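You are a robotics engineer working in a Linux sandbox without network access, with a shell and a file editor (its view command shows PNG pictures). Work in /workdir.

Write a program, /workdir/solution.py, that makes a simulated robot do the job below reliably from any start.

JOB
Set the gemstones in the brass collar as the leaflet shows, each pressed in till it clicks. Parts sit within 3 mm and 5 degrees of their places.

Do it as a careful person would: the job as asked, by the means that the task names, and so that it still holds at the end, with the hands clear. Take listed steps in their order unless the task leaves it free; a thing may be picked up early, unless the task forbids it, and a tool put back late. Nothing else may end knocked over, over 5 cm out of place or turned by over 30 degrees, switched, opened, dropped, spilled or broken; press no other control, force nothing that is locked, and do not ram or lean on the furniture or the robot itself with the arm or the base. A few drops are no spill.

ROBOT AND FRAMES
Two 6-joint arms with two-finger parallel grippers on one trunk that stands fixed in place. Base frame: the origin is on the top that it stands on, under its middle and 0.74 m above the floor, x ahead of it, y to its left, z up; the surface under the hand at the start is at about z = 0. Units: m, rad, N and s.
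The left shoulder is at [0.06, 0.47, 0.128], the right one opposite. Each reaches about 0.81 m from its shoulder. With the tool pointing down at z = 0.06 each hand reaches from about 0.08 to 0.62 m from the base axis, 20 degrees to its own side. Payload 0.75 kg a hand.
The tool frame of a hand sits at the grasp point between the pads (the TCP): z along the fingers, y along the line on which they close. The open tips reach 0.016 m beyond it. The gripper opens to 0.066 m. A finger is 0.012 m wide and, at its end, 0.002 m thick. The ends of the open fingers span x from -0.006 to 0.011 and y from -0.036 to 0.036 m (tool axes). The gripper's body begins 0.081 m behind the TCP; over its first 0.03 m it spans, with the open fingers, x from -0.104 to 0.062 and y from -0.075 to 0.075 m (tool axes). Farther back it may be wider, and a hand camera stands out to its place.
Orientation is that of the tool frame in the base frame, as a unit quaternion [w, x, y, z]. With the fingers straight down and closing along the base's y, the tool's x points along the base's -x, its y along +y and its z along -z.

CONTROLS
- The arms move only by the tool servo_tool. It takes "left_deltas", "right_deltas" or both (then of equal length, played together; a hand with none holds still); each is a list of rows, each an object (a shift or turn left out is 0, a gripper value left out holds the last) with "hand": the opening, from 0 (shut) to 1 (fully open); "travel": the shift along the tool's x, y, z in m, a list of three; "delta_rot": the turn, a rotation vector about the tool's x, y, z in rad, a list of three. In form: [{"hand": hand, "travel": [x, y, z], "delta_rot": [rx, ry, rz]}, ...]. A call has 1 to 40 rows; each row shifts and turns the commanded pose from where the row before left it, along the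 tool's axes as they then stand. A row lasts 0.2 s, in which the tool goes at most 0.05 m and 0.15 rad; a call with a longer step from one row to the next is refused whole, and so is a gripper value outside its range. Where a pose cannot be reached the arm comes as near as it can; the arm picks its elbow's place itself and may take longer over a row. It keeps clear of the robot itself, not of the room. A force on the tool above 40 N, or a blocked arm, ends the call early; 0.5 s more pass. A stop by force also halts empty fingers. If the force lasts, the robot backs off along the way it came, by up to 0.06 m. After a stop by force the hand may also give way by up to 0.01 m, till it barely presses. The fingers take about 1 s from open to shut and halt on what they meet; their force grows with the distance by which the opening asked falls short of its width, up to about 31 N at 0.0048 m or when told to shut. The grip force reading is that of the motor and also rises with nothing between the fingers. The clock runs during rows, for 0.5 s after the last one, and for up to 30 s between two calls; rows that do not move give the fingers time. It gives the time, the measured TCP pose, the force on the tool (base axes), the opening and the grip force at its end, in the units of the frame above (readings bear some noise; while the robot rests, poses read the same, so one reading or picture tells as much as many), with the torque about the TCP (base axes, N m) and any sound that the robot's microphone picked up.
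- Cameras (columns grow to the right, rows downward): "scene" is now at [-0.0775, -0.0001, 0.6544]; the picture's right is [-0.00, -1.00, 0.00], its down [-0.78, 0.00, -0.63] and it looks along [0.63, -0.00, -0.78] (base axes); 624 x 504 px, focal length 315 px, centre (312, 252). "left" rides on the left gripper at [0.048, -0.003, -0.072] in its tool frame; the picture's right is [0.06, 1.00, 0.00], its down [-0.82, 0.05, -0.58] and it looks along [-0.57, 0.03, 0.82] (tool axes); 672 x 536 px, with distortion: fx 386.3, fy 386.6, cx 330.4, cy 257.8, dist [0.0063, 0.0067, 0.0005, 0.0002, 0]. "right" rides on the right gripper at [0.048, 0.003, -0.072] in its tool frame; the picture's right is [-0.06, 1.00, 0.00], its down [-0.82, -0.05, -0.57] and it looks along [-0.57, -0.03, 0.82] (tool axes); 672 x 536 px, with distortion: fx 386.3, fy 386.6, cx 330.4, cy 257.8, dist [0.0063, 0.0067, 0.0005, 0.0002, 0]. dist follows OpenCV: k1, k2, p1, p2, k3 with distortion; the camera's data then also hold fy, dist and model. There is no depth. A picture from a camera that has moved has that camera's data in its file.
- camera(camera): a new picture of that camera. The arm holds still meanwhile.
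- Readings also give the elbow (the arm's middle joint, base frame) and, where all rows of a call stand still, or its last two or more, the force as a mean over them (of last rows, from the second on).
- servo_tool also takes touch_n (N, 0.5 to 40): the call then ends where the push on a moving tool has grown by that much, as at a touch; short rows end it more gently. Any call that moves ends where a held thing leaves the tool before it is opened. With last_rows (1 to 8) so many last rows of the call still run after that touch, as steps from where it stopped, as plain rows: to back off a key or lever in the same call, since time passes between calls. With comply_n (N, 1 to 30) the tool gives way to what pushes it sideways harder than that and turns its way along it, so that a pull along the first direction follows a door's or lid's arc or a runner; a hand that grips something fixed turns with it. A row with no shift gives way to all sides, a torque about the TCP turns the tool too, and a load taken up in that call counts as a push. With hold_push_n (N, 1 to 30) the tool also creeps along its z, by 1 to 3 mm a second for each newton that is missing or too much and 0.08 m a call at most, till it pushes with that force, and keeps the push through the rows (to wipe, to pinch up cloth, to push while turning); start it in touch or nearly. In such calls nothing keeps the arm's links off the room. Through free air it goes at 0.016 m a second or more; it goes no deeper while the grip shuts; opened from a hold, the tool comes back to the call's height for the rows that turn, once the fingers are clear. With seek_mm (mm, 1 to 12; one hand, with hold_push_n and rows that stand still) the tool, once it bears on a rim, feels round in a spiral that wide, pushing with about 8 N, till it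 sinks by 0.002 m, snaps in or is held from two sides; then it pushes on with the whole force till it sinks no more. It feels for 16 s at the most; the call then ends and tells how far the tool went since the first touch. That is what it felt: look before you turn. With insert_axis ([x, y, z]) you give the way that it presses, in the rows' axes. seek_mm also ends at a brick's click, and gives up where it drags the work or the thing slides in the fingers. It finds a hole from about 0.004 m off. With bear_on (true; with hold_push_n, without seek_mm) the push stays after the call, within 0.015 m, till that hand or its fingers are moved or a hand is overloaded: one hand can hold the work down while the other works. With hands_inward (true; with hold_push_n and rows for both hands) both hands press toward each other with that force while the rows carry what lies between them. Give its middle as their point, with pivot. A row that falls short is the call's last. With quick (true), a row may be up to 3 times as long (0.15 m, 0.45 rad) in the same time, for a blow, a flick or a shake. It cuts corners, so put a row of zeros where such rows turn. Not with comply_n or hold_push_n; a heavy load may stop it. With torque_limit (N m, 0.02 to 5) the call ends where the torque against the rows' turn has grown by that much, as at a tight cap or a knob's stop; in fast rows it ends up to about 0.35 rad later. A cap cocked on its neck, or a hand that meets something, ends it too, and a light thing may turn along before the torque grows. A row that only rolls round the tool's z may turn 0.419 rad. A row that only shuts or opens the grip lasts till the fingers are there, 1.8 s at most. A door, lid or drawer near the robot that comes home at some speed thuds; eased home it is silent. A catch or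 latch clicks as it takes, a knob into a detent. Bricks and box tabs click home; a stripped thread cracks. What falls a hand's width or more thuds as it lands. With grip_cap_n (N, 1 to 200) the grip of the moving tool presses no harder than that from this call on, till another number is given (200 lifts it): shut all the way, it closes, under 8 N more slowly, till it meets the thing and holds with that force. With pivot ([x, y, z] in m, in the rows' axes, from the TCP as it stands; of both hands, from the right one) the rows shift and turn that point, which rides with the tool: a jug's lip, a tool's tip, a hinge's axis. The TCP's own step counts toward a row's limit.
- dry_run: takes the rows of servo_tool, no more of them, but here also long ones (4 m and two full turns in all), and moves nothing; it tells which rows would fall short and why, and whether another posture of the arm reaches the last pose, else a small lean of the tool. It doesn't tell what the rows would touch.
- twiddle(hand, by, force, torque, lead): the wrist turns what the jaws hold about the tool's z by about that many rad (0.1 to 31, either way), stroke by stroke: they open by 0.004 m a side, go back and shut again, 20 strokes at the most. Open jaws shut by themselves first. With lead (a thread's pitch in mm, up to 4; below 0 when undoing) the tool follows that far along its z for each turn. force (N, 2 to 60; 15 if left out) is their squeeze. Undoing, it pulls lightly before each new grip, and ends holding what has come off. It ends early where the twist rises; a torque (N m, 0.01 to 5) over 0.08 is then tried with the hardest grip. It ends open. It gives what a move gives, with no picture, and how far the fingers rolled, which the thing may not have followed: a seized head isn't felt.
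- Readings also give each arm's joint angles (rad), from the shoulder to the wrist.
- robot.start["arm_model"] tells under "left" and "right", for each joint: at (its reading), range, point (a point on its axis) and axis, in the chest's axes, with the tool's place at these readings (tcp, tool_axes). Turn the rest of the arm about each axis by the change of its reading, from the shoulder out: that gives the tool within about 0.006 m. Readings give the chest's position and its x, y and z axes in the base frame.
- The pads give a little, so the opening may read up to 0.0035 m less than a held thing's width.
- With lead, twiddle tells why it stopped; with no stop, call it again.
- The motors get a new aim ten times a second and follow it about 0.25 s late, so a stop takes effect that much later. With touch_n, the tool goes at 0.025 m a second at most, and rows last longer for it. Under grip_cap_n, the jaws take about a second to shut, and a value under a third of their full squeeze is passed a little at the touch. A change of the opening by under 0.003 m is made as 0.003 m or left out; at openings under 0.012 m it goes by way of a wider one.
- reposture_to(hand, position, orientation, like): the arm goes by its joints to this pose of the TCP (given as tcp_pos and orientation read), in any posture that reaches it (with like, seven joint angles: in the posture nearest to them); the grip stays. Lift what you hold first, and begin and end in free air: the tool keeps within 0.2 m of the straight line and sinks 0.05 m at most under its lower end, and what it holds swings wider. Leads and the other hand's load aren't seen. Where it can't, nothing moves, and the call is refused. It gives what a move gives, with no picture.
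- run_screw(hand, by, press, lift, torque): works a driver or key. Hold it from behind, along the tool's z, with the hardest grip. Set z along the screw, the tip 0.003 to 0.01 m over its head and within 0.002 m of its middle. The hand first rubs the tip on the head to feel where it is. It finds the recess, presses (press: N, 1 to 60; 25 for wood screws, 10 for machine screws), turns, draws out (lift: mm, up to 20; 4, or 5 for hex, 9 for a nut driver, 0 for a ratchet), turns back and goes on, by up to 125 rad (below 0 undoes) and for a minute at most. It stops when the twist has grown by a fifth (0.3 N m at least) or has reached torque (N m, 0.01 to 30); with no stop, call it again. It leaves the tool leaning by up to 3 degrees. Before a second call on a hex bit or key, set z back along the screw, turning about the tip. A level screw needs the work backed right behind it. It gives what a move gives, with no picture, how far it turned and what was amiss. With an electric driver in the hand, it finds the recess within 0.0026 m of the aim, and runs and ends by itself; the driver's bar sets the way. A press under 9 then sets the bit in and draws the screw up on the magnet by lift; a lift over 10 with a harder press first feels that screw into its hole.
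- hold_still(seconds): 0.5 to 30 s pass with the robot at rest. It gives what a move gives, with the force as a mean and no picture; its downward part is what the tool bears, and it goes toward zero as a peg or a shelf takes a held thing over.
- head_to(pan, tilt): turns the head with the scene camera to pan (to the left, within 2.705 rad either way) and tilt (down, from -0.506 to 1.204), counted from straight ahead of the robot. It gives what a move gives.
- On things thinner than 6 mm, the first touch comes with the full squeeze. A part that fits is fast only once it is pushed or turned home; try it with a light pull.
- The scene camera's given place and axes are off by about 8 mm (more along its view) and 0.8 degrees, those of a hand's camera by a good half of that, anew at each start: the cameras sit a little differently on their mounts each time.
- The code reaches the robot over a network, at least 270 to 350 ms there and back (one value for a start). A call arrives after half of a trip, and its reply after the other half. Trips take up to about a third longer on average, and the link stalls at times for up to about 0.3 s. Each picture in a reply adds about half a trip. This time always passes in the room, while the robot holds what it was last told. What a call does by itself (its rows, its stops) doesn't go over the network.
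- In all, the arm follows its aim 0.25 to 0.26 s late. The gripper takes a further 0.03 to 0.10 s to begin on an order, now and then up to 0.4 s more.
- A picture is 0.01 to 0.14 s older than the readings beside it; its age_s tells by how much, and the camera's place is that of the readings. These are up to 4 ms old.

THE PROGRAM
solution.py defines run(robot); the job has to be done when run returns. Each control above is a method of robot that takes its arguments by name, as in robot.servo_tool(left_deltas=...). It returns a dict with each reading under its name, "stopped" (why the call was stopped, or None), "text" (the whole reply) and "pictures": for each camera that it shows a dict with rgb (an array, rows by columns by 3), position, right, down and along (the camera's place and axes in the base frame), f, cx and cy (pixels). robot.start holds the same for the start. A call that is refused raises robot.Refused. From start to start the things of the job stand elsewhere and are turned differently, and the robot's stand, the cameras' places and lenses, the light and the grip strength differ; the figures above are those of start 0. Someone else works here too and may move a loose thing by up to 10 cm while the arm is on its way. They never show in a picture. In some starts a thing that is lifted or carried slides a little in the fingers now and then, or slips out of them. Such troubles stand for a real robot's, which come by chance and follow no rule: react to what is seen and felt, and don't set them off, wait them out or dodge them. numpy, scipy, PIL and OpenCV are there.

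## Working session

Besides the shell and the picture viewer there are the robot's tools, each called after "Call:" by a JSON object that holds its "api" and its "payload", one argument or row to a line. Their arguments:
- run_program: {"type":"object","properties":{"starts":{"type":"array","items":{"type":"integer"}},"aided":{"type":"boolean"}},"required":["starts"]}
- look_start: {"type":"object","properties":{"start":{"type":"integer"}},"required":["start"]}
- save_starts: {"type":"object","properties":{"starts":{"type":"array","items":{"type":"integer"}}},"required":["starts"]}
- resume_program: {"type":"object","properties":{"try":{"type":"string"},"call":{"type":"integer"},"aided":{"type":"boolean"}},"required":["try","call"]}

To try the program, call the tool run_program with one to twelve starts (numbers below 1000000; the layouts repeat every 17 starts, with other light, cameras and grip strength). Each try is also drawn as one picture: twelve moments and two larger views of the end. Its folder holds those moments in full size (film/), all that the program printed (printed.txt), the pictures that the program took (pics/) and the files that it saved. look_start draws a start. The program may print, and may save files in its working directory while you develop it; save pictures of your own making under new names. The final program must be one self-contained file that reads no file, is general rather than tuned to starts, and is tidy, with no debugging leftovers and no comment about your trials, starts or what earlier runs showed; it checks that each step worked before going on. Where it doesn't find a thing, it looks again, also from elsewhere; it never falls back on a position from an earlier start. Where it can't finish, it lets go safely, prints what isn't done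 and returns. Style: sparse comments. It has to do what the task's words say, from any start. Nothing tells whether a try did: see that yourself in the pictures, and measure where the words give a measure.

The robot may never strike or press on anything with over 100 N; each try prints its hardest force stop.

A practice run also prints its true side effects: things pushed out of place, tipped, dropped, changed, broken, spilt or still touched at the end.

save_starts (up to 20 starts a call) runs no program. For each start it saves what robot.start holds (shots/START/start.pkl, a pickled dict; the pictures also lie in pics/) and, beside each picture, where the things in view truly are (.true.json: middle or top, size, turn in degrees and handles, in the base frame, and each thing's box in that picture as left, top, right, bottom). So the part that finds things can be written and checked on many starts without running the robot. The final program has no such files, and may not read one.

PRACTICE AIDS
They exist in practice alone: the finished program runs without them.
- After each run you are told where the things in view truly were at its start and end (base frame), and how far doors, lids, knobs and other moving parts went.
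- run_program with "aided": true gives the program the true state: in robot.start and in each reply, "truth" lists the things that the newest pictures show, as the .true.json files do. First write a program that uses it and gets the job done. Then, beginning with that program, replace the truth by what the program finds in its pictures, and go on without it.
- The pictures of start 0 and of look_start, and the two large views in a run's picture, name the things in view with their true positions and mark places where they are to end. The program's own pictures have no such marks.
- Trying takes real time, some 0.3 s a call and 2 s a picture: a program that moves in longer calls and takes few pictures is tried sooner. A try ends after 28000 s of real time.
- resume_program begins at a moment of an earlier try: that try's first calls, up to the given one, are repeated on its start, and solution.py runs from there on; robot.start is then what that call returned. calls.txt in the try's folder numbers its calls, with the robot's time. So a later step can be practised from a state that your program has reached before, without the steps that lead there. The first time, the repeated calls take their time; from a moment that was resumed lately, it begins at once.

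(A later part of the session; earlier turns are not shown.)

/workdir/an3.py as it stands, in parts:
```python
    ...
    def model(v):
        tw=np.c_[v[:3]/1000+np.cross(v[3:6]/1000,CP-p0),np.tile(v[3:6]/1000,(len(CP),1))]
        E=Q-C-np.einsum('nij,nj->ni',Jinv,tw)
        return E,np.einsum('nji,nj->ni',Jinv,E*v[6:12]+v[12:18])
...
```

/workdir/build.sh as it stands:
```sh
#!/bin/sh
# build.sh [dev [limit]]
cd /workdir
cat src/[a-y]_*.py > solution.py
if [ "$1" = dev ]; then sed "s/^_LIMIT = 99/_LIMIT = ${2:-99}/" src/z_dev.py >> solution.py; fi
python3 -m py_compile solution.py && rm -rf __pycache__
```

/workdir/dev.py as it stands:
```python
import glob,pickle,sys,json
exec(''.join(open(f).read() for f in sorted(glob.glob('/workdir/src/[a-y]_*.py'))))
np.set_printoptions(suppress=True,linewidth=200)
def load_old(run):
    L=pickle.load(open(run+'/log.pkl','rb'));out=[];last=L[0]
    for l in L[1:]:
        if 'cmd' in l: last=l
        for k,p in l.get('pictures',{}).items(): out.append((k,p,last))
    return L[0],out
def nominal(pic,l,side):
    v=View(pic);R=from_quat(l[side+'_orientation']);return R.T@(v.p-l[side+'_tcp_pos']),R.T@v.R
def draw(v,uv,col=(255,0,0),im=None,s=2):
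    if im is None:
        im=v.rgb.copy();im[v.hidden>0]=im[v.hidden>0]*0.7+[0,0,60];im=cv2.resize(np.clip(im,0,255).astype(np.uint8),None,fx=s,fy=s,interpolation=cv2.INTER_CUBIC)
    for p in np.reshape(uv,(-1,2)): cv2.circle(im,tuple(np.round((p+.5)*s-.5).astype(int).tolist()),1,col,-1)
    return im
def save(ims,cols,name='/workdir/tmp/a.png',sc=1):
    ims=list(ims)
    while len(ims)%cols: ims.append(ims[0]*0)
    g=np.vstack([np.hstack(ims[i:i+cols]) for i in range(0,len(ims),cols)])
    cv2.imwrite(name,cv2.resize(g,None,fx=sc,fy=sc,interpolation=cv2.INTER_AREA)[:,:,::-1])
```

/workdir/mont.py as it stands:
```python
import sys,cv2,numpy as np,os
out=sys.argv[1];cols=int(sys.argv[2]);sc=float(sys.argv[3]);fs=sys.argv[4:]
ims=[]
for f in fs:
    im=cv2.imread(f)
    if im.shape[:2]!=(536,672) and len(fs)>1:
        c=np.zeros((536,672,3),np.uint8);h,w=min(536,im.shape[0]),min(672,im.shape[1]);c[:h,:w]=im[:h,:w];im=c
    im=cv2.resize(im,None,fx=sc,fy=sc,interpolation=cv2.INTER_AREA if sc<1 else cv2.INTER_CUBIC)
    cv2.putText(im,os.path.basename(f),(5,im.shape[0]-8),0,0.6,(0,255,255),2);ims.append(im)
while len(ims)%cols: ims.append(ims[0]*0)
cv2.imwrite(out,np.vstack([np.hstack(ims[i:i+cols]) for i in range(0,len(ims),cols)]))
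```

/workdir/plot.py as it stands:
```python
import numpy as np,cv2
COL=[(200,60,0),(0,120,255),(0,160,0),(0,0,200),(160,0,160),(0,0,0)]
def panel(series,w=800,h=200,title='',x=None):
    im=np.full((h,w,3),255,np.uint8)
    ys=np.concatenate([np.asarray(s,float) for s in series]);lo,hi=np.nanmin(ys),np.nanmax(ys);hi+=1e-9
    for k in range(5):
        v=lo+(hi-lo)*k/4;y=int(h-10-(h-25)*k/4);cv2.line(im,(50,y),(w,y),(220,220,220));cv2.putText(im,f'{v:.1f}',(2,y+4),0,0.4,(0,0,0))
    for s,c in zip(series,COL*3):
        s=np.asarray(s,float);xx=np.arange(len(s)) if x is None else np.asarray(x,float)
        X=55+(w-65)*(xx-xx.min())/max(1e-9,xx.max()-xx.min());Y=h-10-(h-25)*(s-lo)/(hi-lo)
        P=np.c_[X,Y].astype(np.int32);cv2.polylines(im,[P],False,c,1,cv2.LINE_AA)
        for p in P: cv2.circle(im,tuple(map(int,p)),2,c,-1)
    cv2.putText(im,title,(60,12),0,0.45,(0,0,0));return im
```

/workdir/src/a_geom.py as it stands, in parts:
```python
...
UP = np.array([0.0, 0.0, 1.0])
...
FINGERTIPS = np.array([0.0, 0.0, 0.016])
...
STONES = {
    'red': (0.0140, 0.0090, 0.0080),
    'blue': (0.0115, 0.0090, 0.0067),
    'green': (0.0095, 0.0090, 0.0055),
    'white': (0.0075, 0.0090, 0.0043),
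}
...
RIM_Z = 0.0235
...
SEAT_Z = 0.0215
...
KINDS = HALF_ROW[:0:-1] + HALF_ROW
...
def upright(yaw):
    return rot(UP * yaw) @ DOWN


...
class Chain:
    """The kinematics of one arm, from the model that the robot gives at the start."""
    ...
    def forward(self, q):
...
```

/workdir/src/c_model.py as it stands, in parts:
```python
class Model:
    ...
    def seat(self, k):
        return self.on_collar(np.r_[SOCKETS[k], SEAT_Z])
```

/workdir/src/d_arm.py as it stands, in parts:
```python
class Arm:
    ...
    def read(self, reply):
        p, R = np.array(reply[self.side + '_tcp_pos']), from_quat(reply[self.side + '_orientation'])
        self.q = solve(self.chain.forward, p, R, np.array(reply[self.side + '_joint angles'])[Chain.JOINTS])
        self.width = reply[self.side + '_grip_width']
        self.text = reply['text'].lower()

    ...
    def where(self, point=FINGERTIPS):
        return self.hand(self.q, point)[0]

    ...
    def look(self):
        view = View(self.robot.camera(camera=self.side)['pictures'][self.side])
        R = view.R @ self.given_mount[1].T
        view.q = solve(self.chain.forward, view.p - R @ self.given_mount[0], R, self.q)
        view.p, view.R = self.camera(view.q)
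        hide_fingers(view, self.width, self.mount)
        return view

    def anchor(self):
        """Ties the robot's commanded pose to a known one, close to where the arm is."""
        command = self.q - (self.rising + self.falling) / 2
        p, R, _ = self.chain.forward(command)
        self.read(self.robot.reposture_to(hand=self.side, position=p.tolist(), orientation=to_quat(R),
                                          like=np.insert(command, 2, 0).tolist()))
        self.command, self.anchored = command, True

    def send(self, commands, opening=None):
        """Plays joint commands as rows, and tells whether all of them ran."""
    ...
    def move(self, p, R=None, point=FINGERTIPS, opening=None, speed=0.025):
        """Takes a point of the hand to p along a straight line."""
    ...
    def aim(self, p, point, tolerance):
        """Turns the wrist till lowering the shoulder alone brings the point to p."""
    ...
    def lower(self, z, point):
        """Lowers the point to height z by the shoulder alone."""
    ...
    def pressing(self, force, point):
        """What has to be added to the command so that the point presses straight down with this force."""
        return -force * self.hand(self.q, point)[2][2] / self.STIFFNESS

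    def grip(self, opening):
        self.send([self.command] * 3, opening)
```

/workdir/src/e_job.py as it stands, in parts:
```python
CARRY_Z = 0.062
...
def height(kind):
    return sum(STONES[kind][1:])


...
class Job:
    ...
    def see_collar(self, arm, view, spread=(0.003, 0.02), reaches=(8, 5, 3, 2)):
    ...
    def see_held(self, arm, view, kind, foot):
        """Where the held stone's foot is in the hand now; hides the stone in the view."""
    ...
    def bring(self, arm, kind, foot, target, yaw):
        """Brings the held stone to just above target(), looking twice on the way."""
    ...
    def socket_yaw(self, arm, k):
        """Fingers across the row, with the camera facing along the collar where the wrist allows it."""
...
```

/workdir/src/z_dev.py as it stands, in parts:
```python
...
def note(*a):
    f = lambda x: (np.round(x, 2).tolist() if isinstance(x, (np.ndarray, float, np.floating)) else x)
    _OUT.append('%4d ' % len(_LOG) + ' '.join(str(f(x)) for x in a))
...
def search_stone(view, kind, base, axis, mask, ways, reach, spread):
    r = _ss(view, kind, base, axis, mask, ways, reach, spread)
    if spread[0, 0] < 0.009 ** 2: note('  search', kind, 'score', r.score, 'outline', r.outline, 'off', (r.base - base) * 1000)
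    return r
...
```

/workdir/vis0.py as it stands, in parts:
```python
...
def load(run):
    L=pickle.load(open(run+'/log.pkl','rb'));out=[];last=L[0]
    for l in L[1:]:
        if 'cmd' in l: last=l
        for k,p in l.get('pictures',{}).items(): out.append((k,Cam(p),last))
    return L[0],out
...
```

```bash
cd /workdir && cat > an6.py <<'E'
from dev import *
from plot import panel
st,LOG,PLAY=pickle.load(open(sys.argv[1]+'/log.pkl','rb'))
C={s:Chain(st,s) for s in ('left','right')}
for n,side,q0,c0,q,c in PLAY:
    r=LOG[n-1][2]
    if side!='left' or n<42: continue
    J=C[side].forward(q)[2];tau=J.T@np.r_[r[side+'_force'],r[side+'_moment']]
    print(n,((q-c)*1000).round(0),tau.round(2),r[side+'_force'],J[2].round(2))
print(LOG[56][2]['text'])
E
python3 an6.py runs/006_start0; P=runs/006_start0/pics; ls $P/*.png | tail -12; python3 mont.py tmp/a.png 3 1.0 $P/045_left.png $P/047_left.png $P/061_left.png $P/073_left.png $P/075_left.png $P/094_left.png
```

```text
42 [-1. 33. 14. -3. -4. -0.] [-0.07  2.46  2.28  0.13 -0.2   0.03] [0.0, 0.3, -9.6] [-0.   -0.28 -0.26 -0.01 -0.    0.  ]
43 [-0. 11.  7. -4.  2.  6.] [-0.05  3.12  6.73  0.25  4.91  0.03] [-8.8, 24.3, -3.4] [-0.   -0.55 -0.3  -0.01 -0.    0.  ]
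44 [ 3. 43. -8. -2.  6.  4.] [ 0.58 -2.24 -5.36 -0.01 -4.06  0.03] [6.2, -20.2, 2.1] [-0.   -0.55 -0.3  -0.01 -0.    0.  ]
46 [ 2.  3.  7.  1. -4.  3.] [ 0.22 -2.76 -2.55  0.03 -0.88 -0.  ] [1.5, -5.3, 4.6] [-0.   -0.55 -0.3  -0.01 -0.    0.  ]
48 [2. 7. 7. 1. 4. 3.] [-0.28  0.64  3.05  0.1   2.65  0.  ] [-3.8, 11.8, 1.1] [-0.   -0.55 -0.3  -0.01 -0.    0.  ]
49 [ 2.  8.  7. -3.  9.  3.] [-0.35  1.24  4.55  0.09  3.65  0.05] [-5.8, 17.4, 0.6] [-0.   -0.55 -0.3  -0.01 -0.    0.  ]
50 [ 2. 10.  5.  1. 10.  2.] [-0.18  2.15  5.24  0.12  3.84  0.03] [-6.4, 18.3, -0.9] [-0.   -0.55 -0.3  -0.01 -0.01  0.  ]
51 [ 1. 10.  6.  2. -3.  0.] [ 0.4  -0.15  1.18  0.28  1.03  0.06] [-3.0, 5.9, 0.8] [-0.   -0.55 -0.3  -0.01 -0.01  0.  ]
52 [ 2.  5.  3.  3. -1. -1.] [ 0.69 -1.81 -0.    0.17  0.93 -0.02] [-2.7, 3.8, 4.1] [-0.   -0.55 -0.3  -0.01 -0.01  0.  ]
53 [ 2.  3.  3.  3. -1. -1.] [ 0.25 -3.6  -1.42  0.04  0.54  0.  ] [-1.2, 1.9, 7.1] [-0.   -0.55 -0.3  -0.01 -0.01  0.  ]
54 [ 1.  3. -2.  5.  4. -2.] [0.32 0.43 4.62 0.21 3.98 0.05] [-8.0, 20.0, 2.1] [-0.   -0.55 -0.3  -0.01 -0.    0.  ]
55 [  2. -13. -11.   1.   7.  -0.] [  0.66 -10.27  -6.7    0.14  -0.91   0.04] [1.0, -6.6, 18.4] [-0.   -0.55 -0.3  -0.01 -0.    0.  ]
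56 [  3. -32. -18.   1.   7.   0.] [  0.33 -11.98  -6.18   0.09   0.3    0.07] [-1.0, 0.6, 22.2] [-0.   -0.55 -0.3  -0.01 -0.    0.  ]
57 [0. 0. 0. 0. 0. 0.] [ 0.64 -2.27 -3.05  0.13 -1.64 -0.05] [2.1, -8.9, 3.0] [-0.   -0.55 -0.3  -0.01 -0.    0.  ]
58 [ 2.  3. -1.  3.  1. -1.] [ 0.18 -4.59 -6.62 -0.13 -3.74 -0.02] [6.7, -19.3, 5.7] [-0.   -0.55 -0.3  -0.01 -0.01  0.  ]
59 [ 1.  3. -2.  3.  1. -2.] [ 0.4   0.74  0.52  0.17 -0.02  0.03] [-1.1, 0.8, -1.6] [-0.   -0.55 -0.3  -0.01 -0.01  0.  ]
60 [  1.  23.  26.   1. -14.  -1.] [ 0.47  3.98  2.74  0.18  0.41 -0.02] [-1.9, 2.9, -7.4] [-0.   -0.55 -0.3  -0.01 -0.01  0.  ]
63 [-1. 35. -2.  1.  2. -6.] [ 0.22 -0.04 -4.56 -0.11 -2.76 -0.  ] [10.2, -11.0, -1.5] [-0.   -0.36 -0.27 -0.01 -0.01  0.  ]
65 [-4.  1. -4. -2.  4. -1.] [-0.01 -2.05 -2.55  0.01 -0.51  0.03] [2.7, -2.8, 5.6] [-0.   -0.36 -0.25 -0.01 -0.01  0.  ]
67 [-3. -0. -2. -1.  3. -1.] [-0.26 -1.96 -2.34 -0.24 -0.45 -0.01] [3.0, -2.0, 5.2] [-0.   -0.36 -0.24 -0.01 -0.01  0.  ]
68 [-5. -2.  4.  3. -4. -5.] [ 0.15 -1.58 -1.5   0.02 -0.14  0.02] [0.8, -1.5, 4.5] [-0.   -0.36 -0.24 -0.01 -0.    0.  ]
69 [-4.  2.  4.  1. -1. -3.] [ 0.24 -0.88  1.28  0.17  0.96  0.01] [-4.8, 3.9, 3.6] [-0.   -0.36 -0.24 -0.01 -0.    0.  ]
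70 [-1. 35. 14.  1. -3.  0.] [-0.44  2.94  2.47 -0.12 -0.01 -0.01] [0.1, 1.7, -8.8] [-0.   -0.36 -0.27 -0.01 -0.    0.  ]
71 [-2.  2. 19.  1. -4.  7.] [-0.45  2.41  6.15  0.07  3.78  0.02] [-7.5, 18.9, -3.1] [-0.   -0.51 -0.29 -0.01 -0.    0.  ]
72 [ 3. 38. -5. -3.  8.  2.] [ 0.34 -1.11 -4.63  0.1  -3.13 -0.02] [6.4, -15.9, 0.9] [-0.   -0.51 -0.3  -0.01 -0.    0.  ]
74 [ 2.  4.  1. -2.  0.  0.] [ 0.3  -2.7  -2.51 -0.03 -0.62 -0.02] [1.3, -4.3, 5.1] [-0.   -0.51 -0.29 -0.01 -0.    0.  ]
76 [ 2.  6.  4. -2.  5.  0.] [ 0.04 -0.85  0.72 -0.06  1.02 -0.05] [-1.9, 4.2, 2.7] [-0.   -0.51 -0.29 -0.01 -0.    0.  ]
77 [ 1.  7.  2. -3. 10.  0.] [ 0.62 -4.23 -2.68  0.08  0.    0.02] [-0.4, -2.3, 8.8] [-0.   -0.51 -0.29 -0.01 -0.    0.  ]
78 [ 0.  6.  4. -3.  8.  0.] [-0.24 -2.59 -0.36 -0.17  1.04  0.04] [-1.3, 3.7, 6.3] [-0.   -0.51 -0.29 -0.01 -0.    0.  ]
79 [ 0.  6.  4. -5. 10.  0.] [-0.2  -2.43 -0.44 -0.19  0.92 -0.01] [-1.0, 3.1, 5.9] [-0.   -0.51 -0.29 -0.01 -0.    0.  ]
80 [-0.  5.  4. -1.  3. -2.] [-0.08 -4.94 -4.62 -0.27 -1.2  -0.03] [3.5, -7.4, 9.2] [-0.   -0.51 -0.29 -0.01 -0.01  0.  ]
81 [-1.  4.  6.  6. -8. -6.] [ 0.4  -1.45 -0.29  0.21  0.24  0.03] [-1.8, 2.0, 2.8] [-0.   -0.51 -0.29 -0.01 -0.01  0.  ]
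82 [ 1.  5.  5.  2. -8. -3.] [-0.43 -1.47  0.11 -0.05  0.57  0.03] [-1.0, 4.2, 3.1] [-0.   -0.51 -0.29 -0.01 -0.01  0.  ]
83 [ 1.  5.  6.  4. -8. -3.] [ 0.42 -3.94 -4.07  0.2  -1.37  0.08] [2.3, -7.5, 6.8] [-0.   -0.51 -0.29 -0.01 -0.01  0.  ]
84 [ 1.  5.  6.  5.  4. -4.] [-0.34 -1.06  1.37  0.05  1.59  0.04] [-2.7, 7.4, 3.5] [-0.   -0.51 -0.29 -0.01 -0.01  0.  ]
85 [ 2. -1.  7.  3.  1. -2.] [-0.31 -3.46 -1.25 -0.08  0.73 -0.01] [-0.4, 2.3, 7.8] [-0.   -0.51 -0.29 -0.01 -0.01  0.  ]
86 [ 1. -4.  7.  3.  1. -2.] [ 0.13 -7.35 -5.57  0.06 -0.79  0.02] [2.5, -6.4, 14.5] [-0.   -0.51 -0.29 -0.01 -0.01  0.  ]
87 [ 1. -9.  7.  3.  1. -2.] [ 0.21 -3.02  1.18  0.18  2.22  0.01] [-5.2, 10.5, 7.8] [-0.   -0.51 -0.29 -0.01 -0.01  0.  ]
88 [  2. -26.  -0.   3.   1.  -2.] [-0.14 -5.83  0.45  0.14  2.92  0.08] [-6.1, 13.8, 14.0] [-0.   -0.51 -0.29 -0.01 -0.01  0.  ]
89 [  2. -41. -10.   3.   4.  -3.] [  0.22 -12.65  -6.2    0.08   0.92   0.07] [-1.8, 2.5, 26.2] [-0.   -0.51 -0.29 -0.01 -0.01  0.  ]
90 [0. 0. 0. 0. 0. 0.] [-0.33 -2.24 -3.36 -0.28 -1.5   0.02] [4.2, -7.9, 3.4] [-0.   -0.51 -0.29 -0.01 -0.01  0.  ]
91 [ 2. -8.  5.  3.  0. -4.] [ 0.41 -0.05  1.21  0.07  1.19 -0.04] [-2.5, 3.7, 1.5] [-0.   -0.51 -0.29 -0.01 -0.01  0.  ]
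92 [ 1. -8.  5.  3. -2. -4.] [-0.04  0.77  2.04  0.13  1.21  0.02] [-2.7, 6.1, -0.6] [-0.   -0.51 -0.29 -0.01 -0.01  0.  ]
93 [ 1. 31.  7. -0. -1. -1.] [0.13 3.57 2.39 0.18 0.13 0.04] [-1.0, 1.5, -7.3] [-0.   -0.51 -0.3  -0.01 -0.01  0.  ]
t: 114.7
left_tcp_pos: [0.2501, -0.0496, 0.0396]
left_orientation: [0.022, 0.732, 0.681, 0.022]
left_force: [2.1, -8.9, 3.0]
left_moment: [0.18, 0.08, -0.04]
left_grip_width: 0.0267
left_grasp_force: 31.1
left_joint angles: [1.241, 0.785, 0.0, 0.983, -0.059, 1.351, -0.391]
left_elbow: [0.142, 0.2291, 0.2979]
right_tcp_pos: [0.2466, -0.3054, 0.1323]
right_orientation: [-0.02, -0.328, 0.944, -0.011]
right_force: [-0.5, -0.9, -0.2]
right_moment: [0.0, -0.01, 0.0]
right_grip_width: 0.066
right_grasp_force: 0.0
right_joint angles: [0.726, -0.276, 0.0, 2.19, -0.003, 1.274, 0.058]
right_elbow: [0.042, -0.4861, 0.433]
left joints allow a turn about the tool's z of: [2.618, -3.316]
chest position: [0.0001, -0.0001, 0.1279]
chest axes: [[1.0, 0.0, 0.0], [0.0, 1.0, 0.0], [0.0, 0.0, 1.0]]
head pan, tilt: [-0.002, 0.892]
stops so far: 1, the hardest at 40 N
stopped in row 2 (left hand): the force on the tool passed its limit at 40 N (the readings are from after the stop); the commanded pose is now the measured one
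runs/006_start0/pics/040_left.png
runs/006_start0/pics/042_left.png
runs/006_start0/pics/045_left.png
runs/006_start0/pics/047_left.png
runs/006_start0/pics/059_left.png
runs/006_start0/pics/061_left.png
runs/006_start0/pics/078_left.png
runs/006_start0/pics/082_left.png
runs/006_start0/pics/084_left.png
runs/006_start0/pics/093_left.png
runs/006_start0/pics/095_left.png
runs/006_start0/pics/117_left.png[ WARN:0@0.043] global loadsave.cpp:275 findDecoder imread_('runs/006_start0/pics/073_left.png'): can't open/read file: check file path/integrity
Traceback (most recent call last):
  File "/workdir/mont.py", line 6, in <module>
    if im.shape[:2]!=(536,672) and len(fs)>1:
       ^^^^^^^^
AttributeError: 'NoneType' object has no attribute 'shape'
```

View /workdir/tmp/a.png

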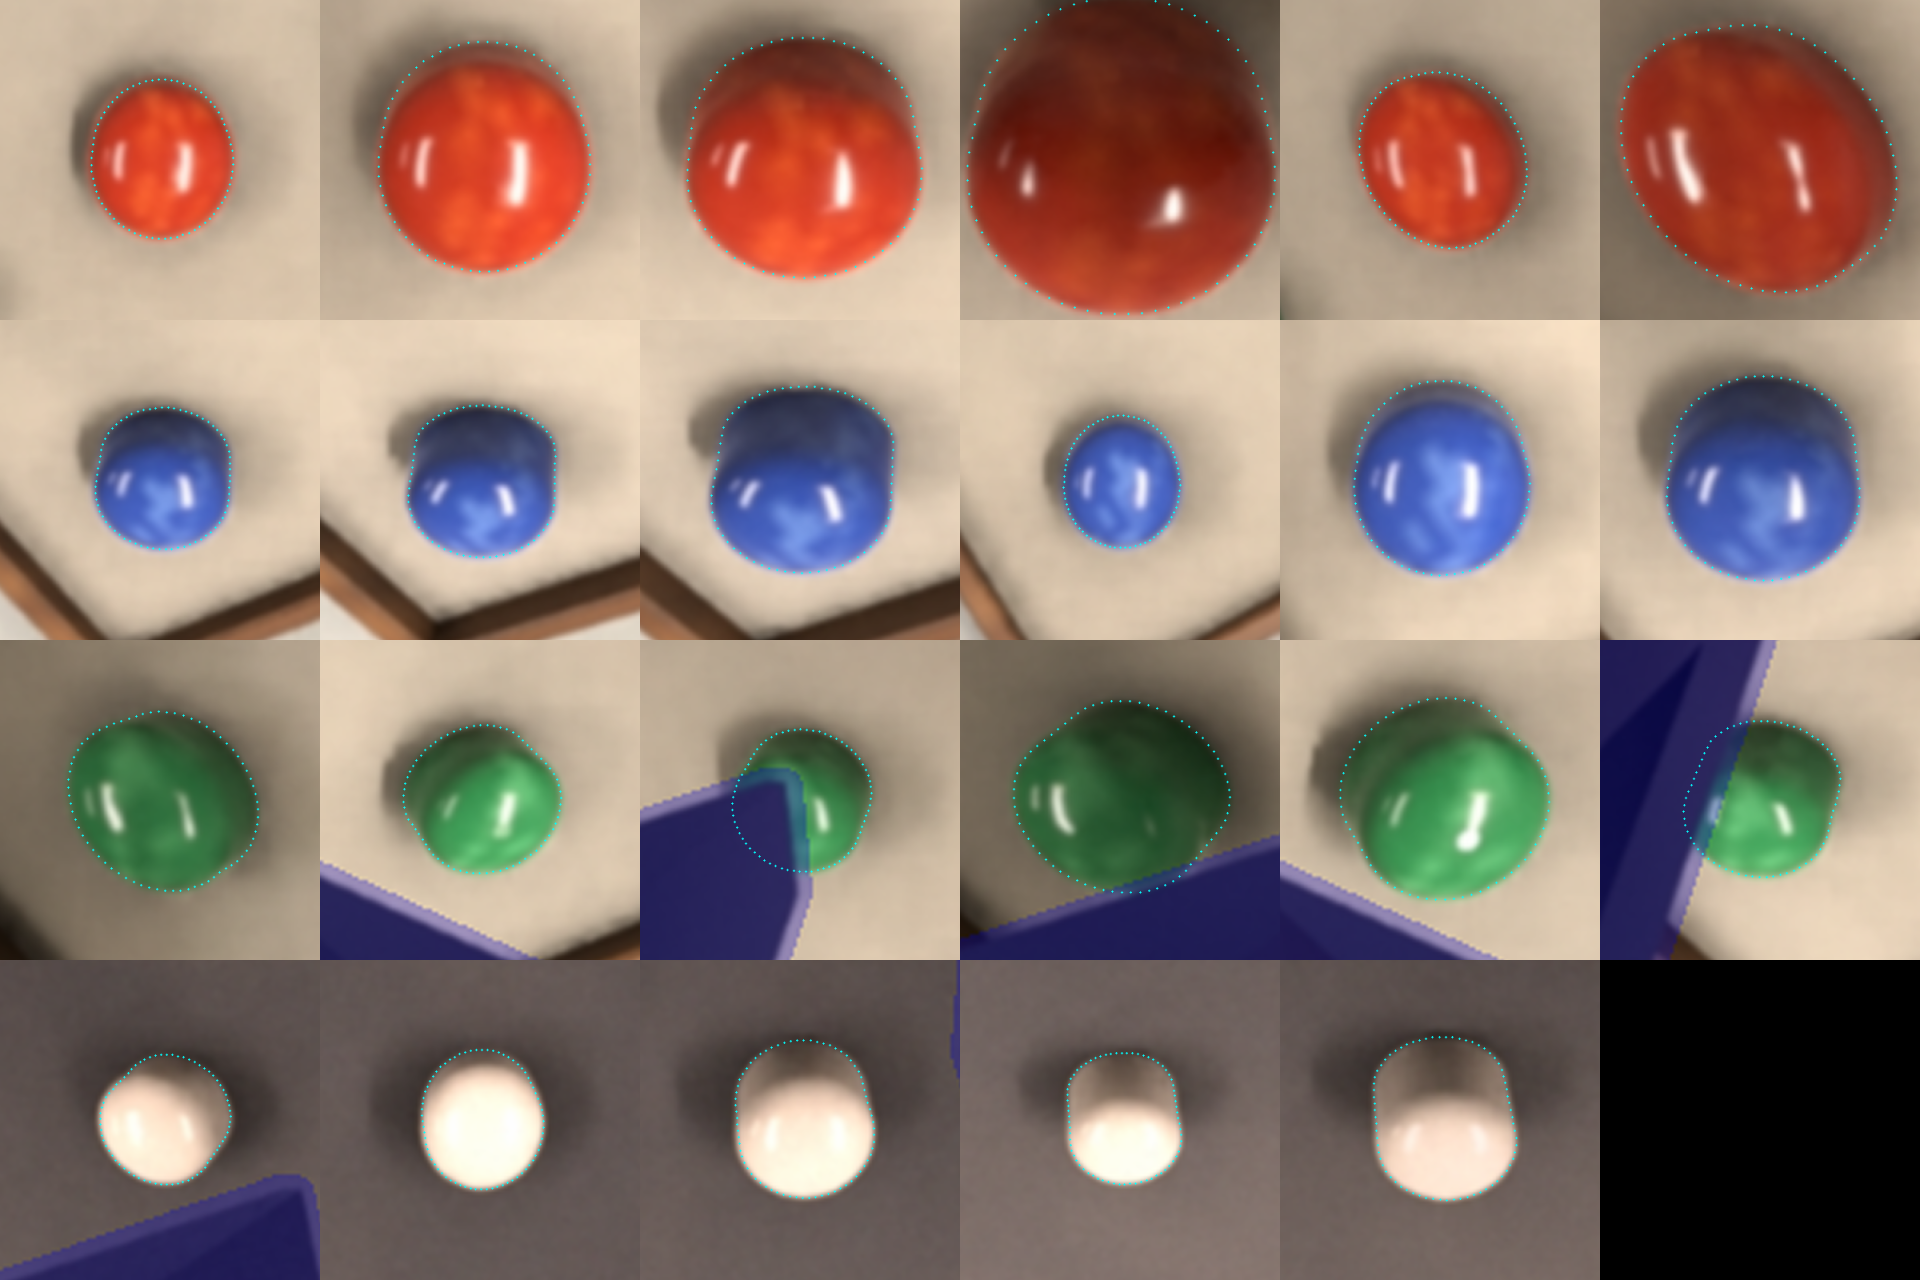

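```bash
cd /workdir && P=runs/006_start0/pics; python3 mont.py tmp/a.png 3 1.0 $P/059_left.png $P/061_left.png $P/078_left.png $P/093_left.png $P/095_left.png $P/117_left.png; sed -n 40,62p runs/006_start0/calls.txt; cat $P/059_left.json
```

```text
40 89.6 s servo_tool
41 91.5 s servo_tool
42 93.0 s servo_tool
43 97.1 s servo_tool
44 98.6 s servo_tool
45 99.0 s camera
46 100.9 s servo_tool
47 101.3 s camera
48 102.8 s servo_tool
49 104.1 s servo_tool
50 105.4 s servo_tool
51 106.7 s servo_tool
52 108.0 s servo_tool
53 109.3 s servo_tool
54 110.5 s servo_tool
55 111.8 s servo_tool
56 113.1 s servo_tool
57 114.7 s servo_tool
58 116.1 s servo_tool
59 117.8 s servo_tool
60 119.5 s servo_tool
61 119.8 s camera
62 121.2 s reposture_to
{"position": [0.2466, -0.0025, 0.14], "right": [0.9981, 0.0006, 0.0605], "down": [-0.0339, -0.8218, 0.5688], "along": [0.0501, -0.5698, -0.8203], "f": 386.3, "cx": 330.4, "cy": 257.8, "fy": 386.6, "dist": [0.0063, 0.0067, 0.0005, 0.0002, 0], "model": "radial", "age_s": 0.034}
```

View /workdir/tmp/a.png

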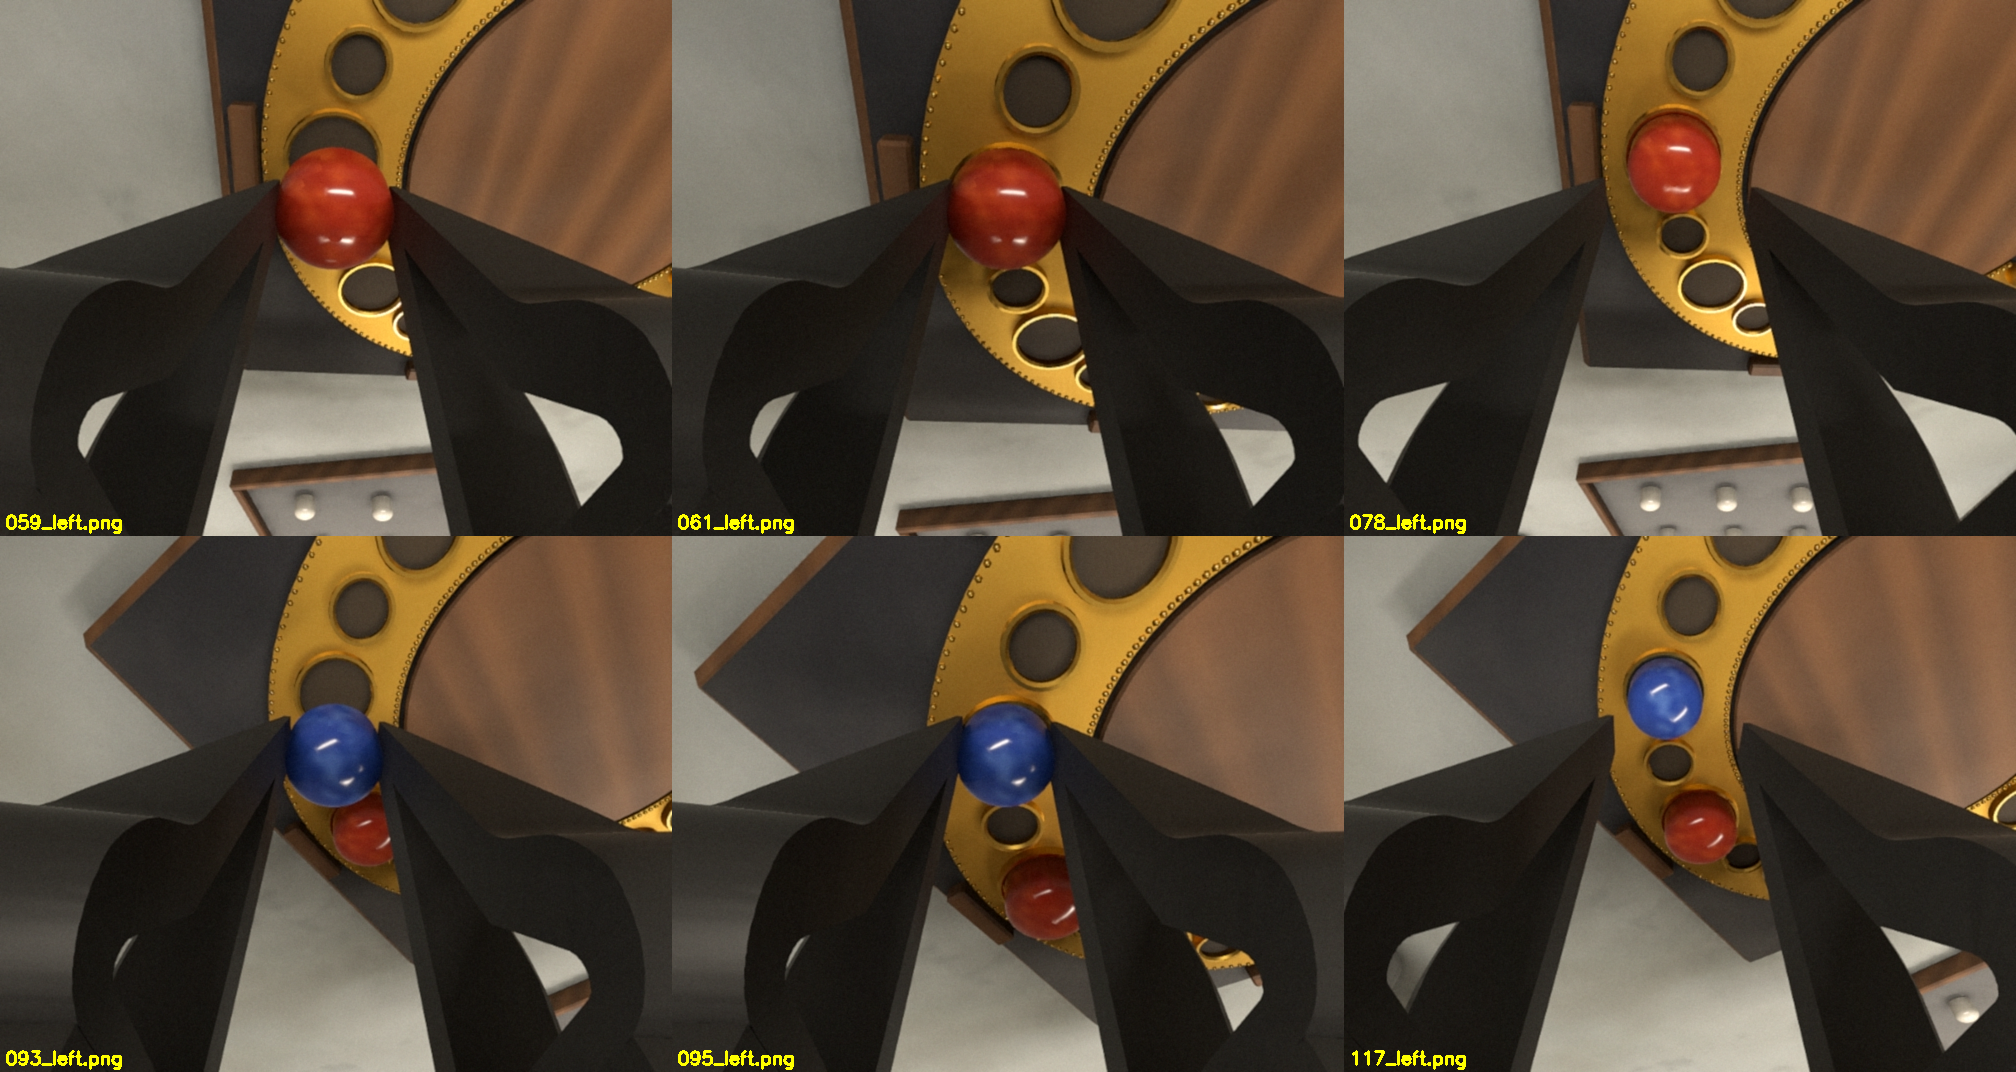

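```bash
cd /workdir && sed -i "s/^_PLAIN = .*/_PLAIN = ('t:', 'left_', 'right_', 'chest', 'head', 'taken', 'left joints', 'right joints', 'stops so far')/" src/z_dev.py && sed -i 's/^HOLD = .*/HOLD = 0.0065/' src/e_job.py && cat > src/x_exp.py <<'E'


def _ramp(arm, point, top=36):
    rest, clicked = arm.command, False
    for force in np.arange(2, top, 2.0):
        if not arm.send([rest + arm.pressing(force - d, point) for d in (1.33, 0.67, 0, 0, 0, 0)]):
            break
        note('force', force)
        if 'click' in arm.text:
            clicked = True
            break
    if arm.anchored:
        arm.send([(rest + arm.command) / 2, rest, rest])
    return clicked


def _set_stone(self, arm, k, foot):
    kind = KINDS[k]
    n = len(self.filled)
    yaw = self.socket_yaw(arm, k)
    foot = self.bring(arm, kind, foot, lambda: self.model.seat(k) + UP * 0.002, yaw)
    rim = self.model.seat(k) + UP * (RIM_Z - SEAT_Z)
    arm.aim(rim, foot, 0.0004)
    arm.lower(rim[2] + 0.002, foot)
    arm.aim(rim, foot, 0.0003)
    arm.lower(rim[2] - 0.003, foot)
    clicked = False
    if n == 0:
        clicked = _ramp(arm, foot)
    elif n == 1:
        for f in (5, 10, 15, 20, 25, 30):
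            r = arm.robot.servo_tool(**{arm.side + '_deltas': [{'travel': [0, 0, 0]}] * 12}, hold_push_n=f)
            arm.read(r); note('push', f, arm.where() * 1000, r[arm.side + '_force'])
            if 'click' in arm.text or r['stopped']: break
        arm.anchor()
    self.see_held(arm, arm.look(), kind, foot)
    arm.grip(2 * STONES[kind][0] + 0.008)
    at = arm.where()
    arm.move(np.r_[at[:2], CARRY_Z - 0.01], speed=0.01)
    self.filled.append(k)
    view = arm.look()
    self.see_collar(arm, view)
    search_stone(view, kind, self.model.seat(k), UP, view.hidden, np.eye(3)[:2], 0.002, np.eye(3) * 0.003 ** 2)
    if not clicked:
        arm.grip(0)
        top = self.model.seat(k) + UP * height(kind)
        arm.move(top + UP * 0.006, upright(yaw), speed=0.01)
        arm.aim(top, FINGERTIPS, 0.0005)
        arm.lower(top[2] - 0.002, FINGERTIPS)
        clicked = _ramp(arm, FINGERTIPS)
        arm.move(np.r_[at[:2], CARRY_Z - 0.01], speed=0.01, opening=0.04)
        view = arm.look()
        self.see_collar(arm, view)
        search_stone(view, kind, self.model.seat(k), UP, view.hidden, np.eye(3)[:2], 0.002, np.eye(3) * 0.003 ** 2)
    return clicked
Job.set_stone = _set_stone
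E
./build.sh dev 3
```

```text
(no output)
```

Call:
{"api": "run_program", "payload": {
  "starts": [0]
}}

```text
start 0: the program ran to its end; ended at 338 s after 190 calls; force stops 4, the hardest at 46 N; side effects: none; picture: runs/007_start0/film.png
truly, at the start (base frame, m): red gemstone middle [0.241, 0.261, 0.014], turned -76.0 degrees; white gemstone middle [0.249, -0.304, 0.012], turned -78.0 degrees; white gemstone middle [0.265, -0.377, 0.012], turned -78.0 degrees; blue gemstone middle [0.311, 0.222, 0.013], turned -76.0 degrees; blue gemstone middle [0.172, 0.297, 0.013], turned -76.0 degrees; white gemstone middle [0.305, -0.303, 0.012], turned -78.0 degrees; white gemstone middle [0.321, -0.376, 0.012], turned -78.0 degrees; green gemstone middle [0.284, 0.326, 0.012], turned -76.0 degrees; green gemstone middle [0.198, 0.194, 0.012], turned -76.0 degrees; white gemstone middle [0.361, -0.302, 0.012], turned -78.0 degrees; white gemstone middle [0.377, -0.375, 0.012], turned -78.0 degrees; green gemstone middle [0.255, 0.207, 0.012], turned -76.0 degrees; green gemstone middle [0.227, 0.315, 0.012], turned -76.0 degrees; brass collar middle [0.313, -0.04, 0.024], turned -90.0 degrees; large stone tray middle [0.241, 0.261, 0.006], turned -76.0 degrees; leaflet middle [0.535, 0.206, 0.133], turned -90.0 degrees
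truly, at the end (base frame, m): red gemstone middle [0.252, -0.042, 0.03], turned -113.0 degrees; white gemstone middle [0.249, -0.304, 0.012], turned -78.0 degrees; white gemstone middle [0.265, -0.377, 0.012], turned -78.0 degrees; blue gemstone middle [0.27, 0.009, 0.029], turned -156.0 degrees; blue gemstone middle [0.271, -0.092, 0.029], turned -9.0 degrees; white gemstone middle [0.305, -0.303, 0.012], turned -78.0 degrees; white gemstone middle [0.321, -0.376, 0.012], turned -78.0 degrees; green gemstone middle [0.284, 0.326, 0.012], turned -76.0 degrees; green gemstone middle [0.198, 0.194, 0.012], turned -76.0 degrees; white gemstone middle [0.361, -0.302, 0.012], turned -78.0 degrees; white gemstone middle [0.377, -0.375, 0.012], turned -78.0 degrees; green gemstone middle [0.255, 0.207, 0.012], turned -76.0 degrees; green gemstone middle [0.227, 0.315, 0.012], turned -76.0 degrees; brass collar middle [0.312, -0.041, 0.024], turned -89.0 degrees; large stone tray middle [0.241, 0.261, 0.006], turned -76.0 degrees; small stone tray middle [0.315, -0.347, 0.006], turned -78.0 degrees
set 6 red False call 80
set 8 blue False call 130
set 4 blue False call 190
```

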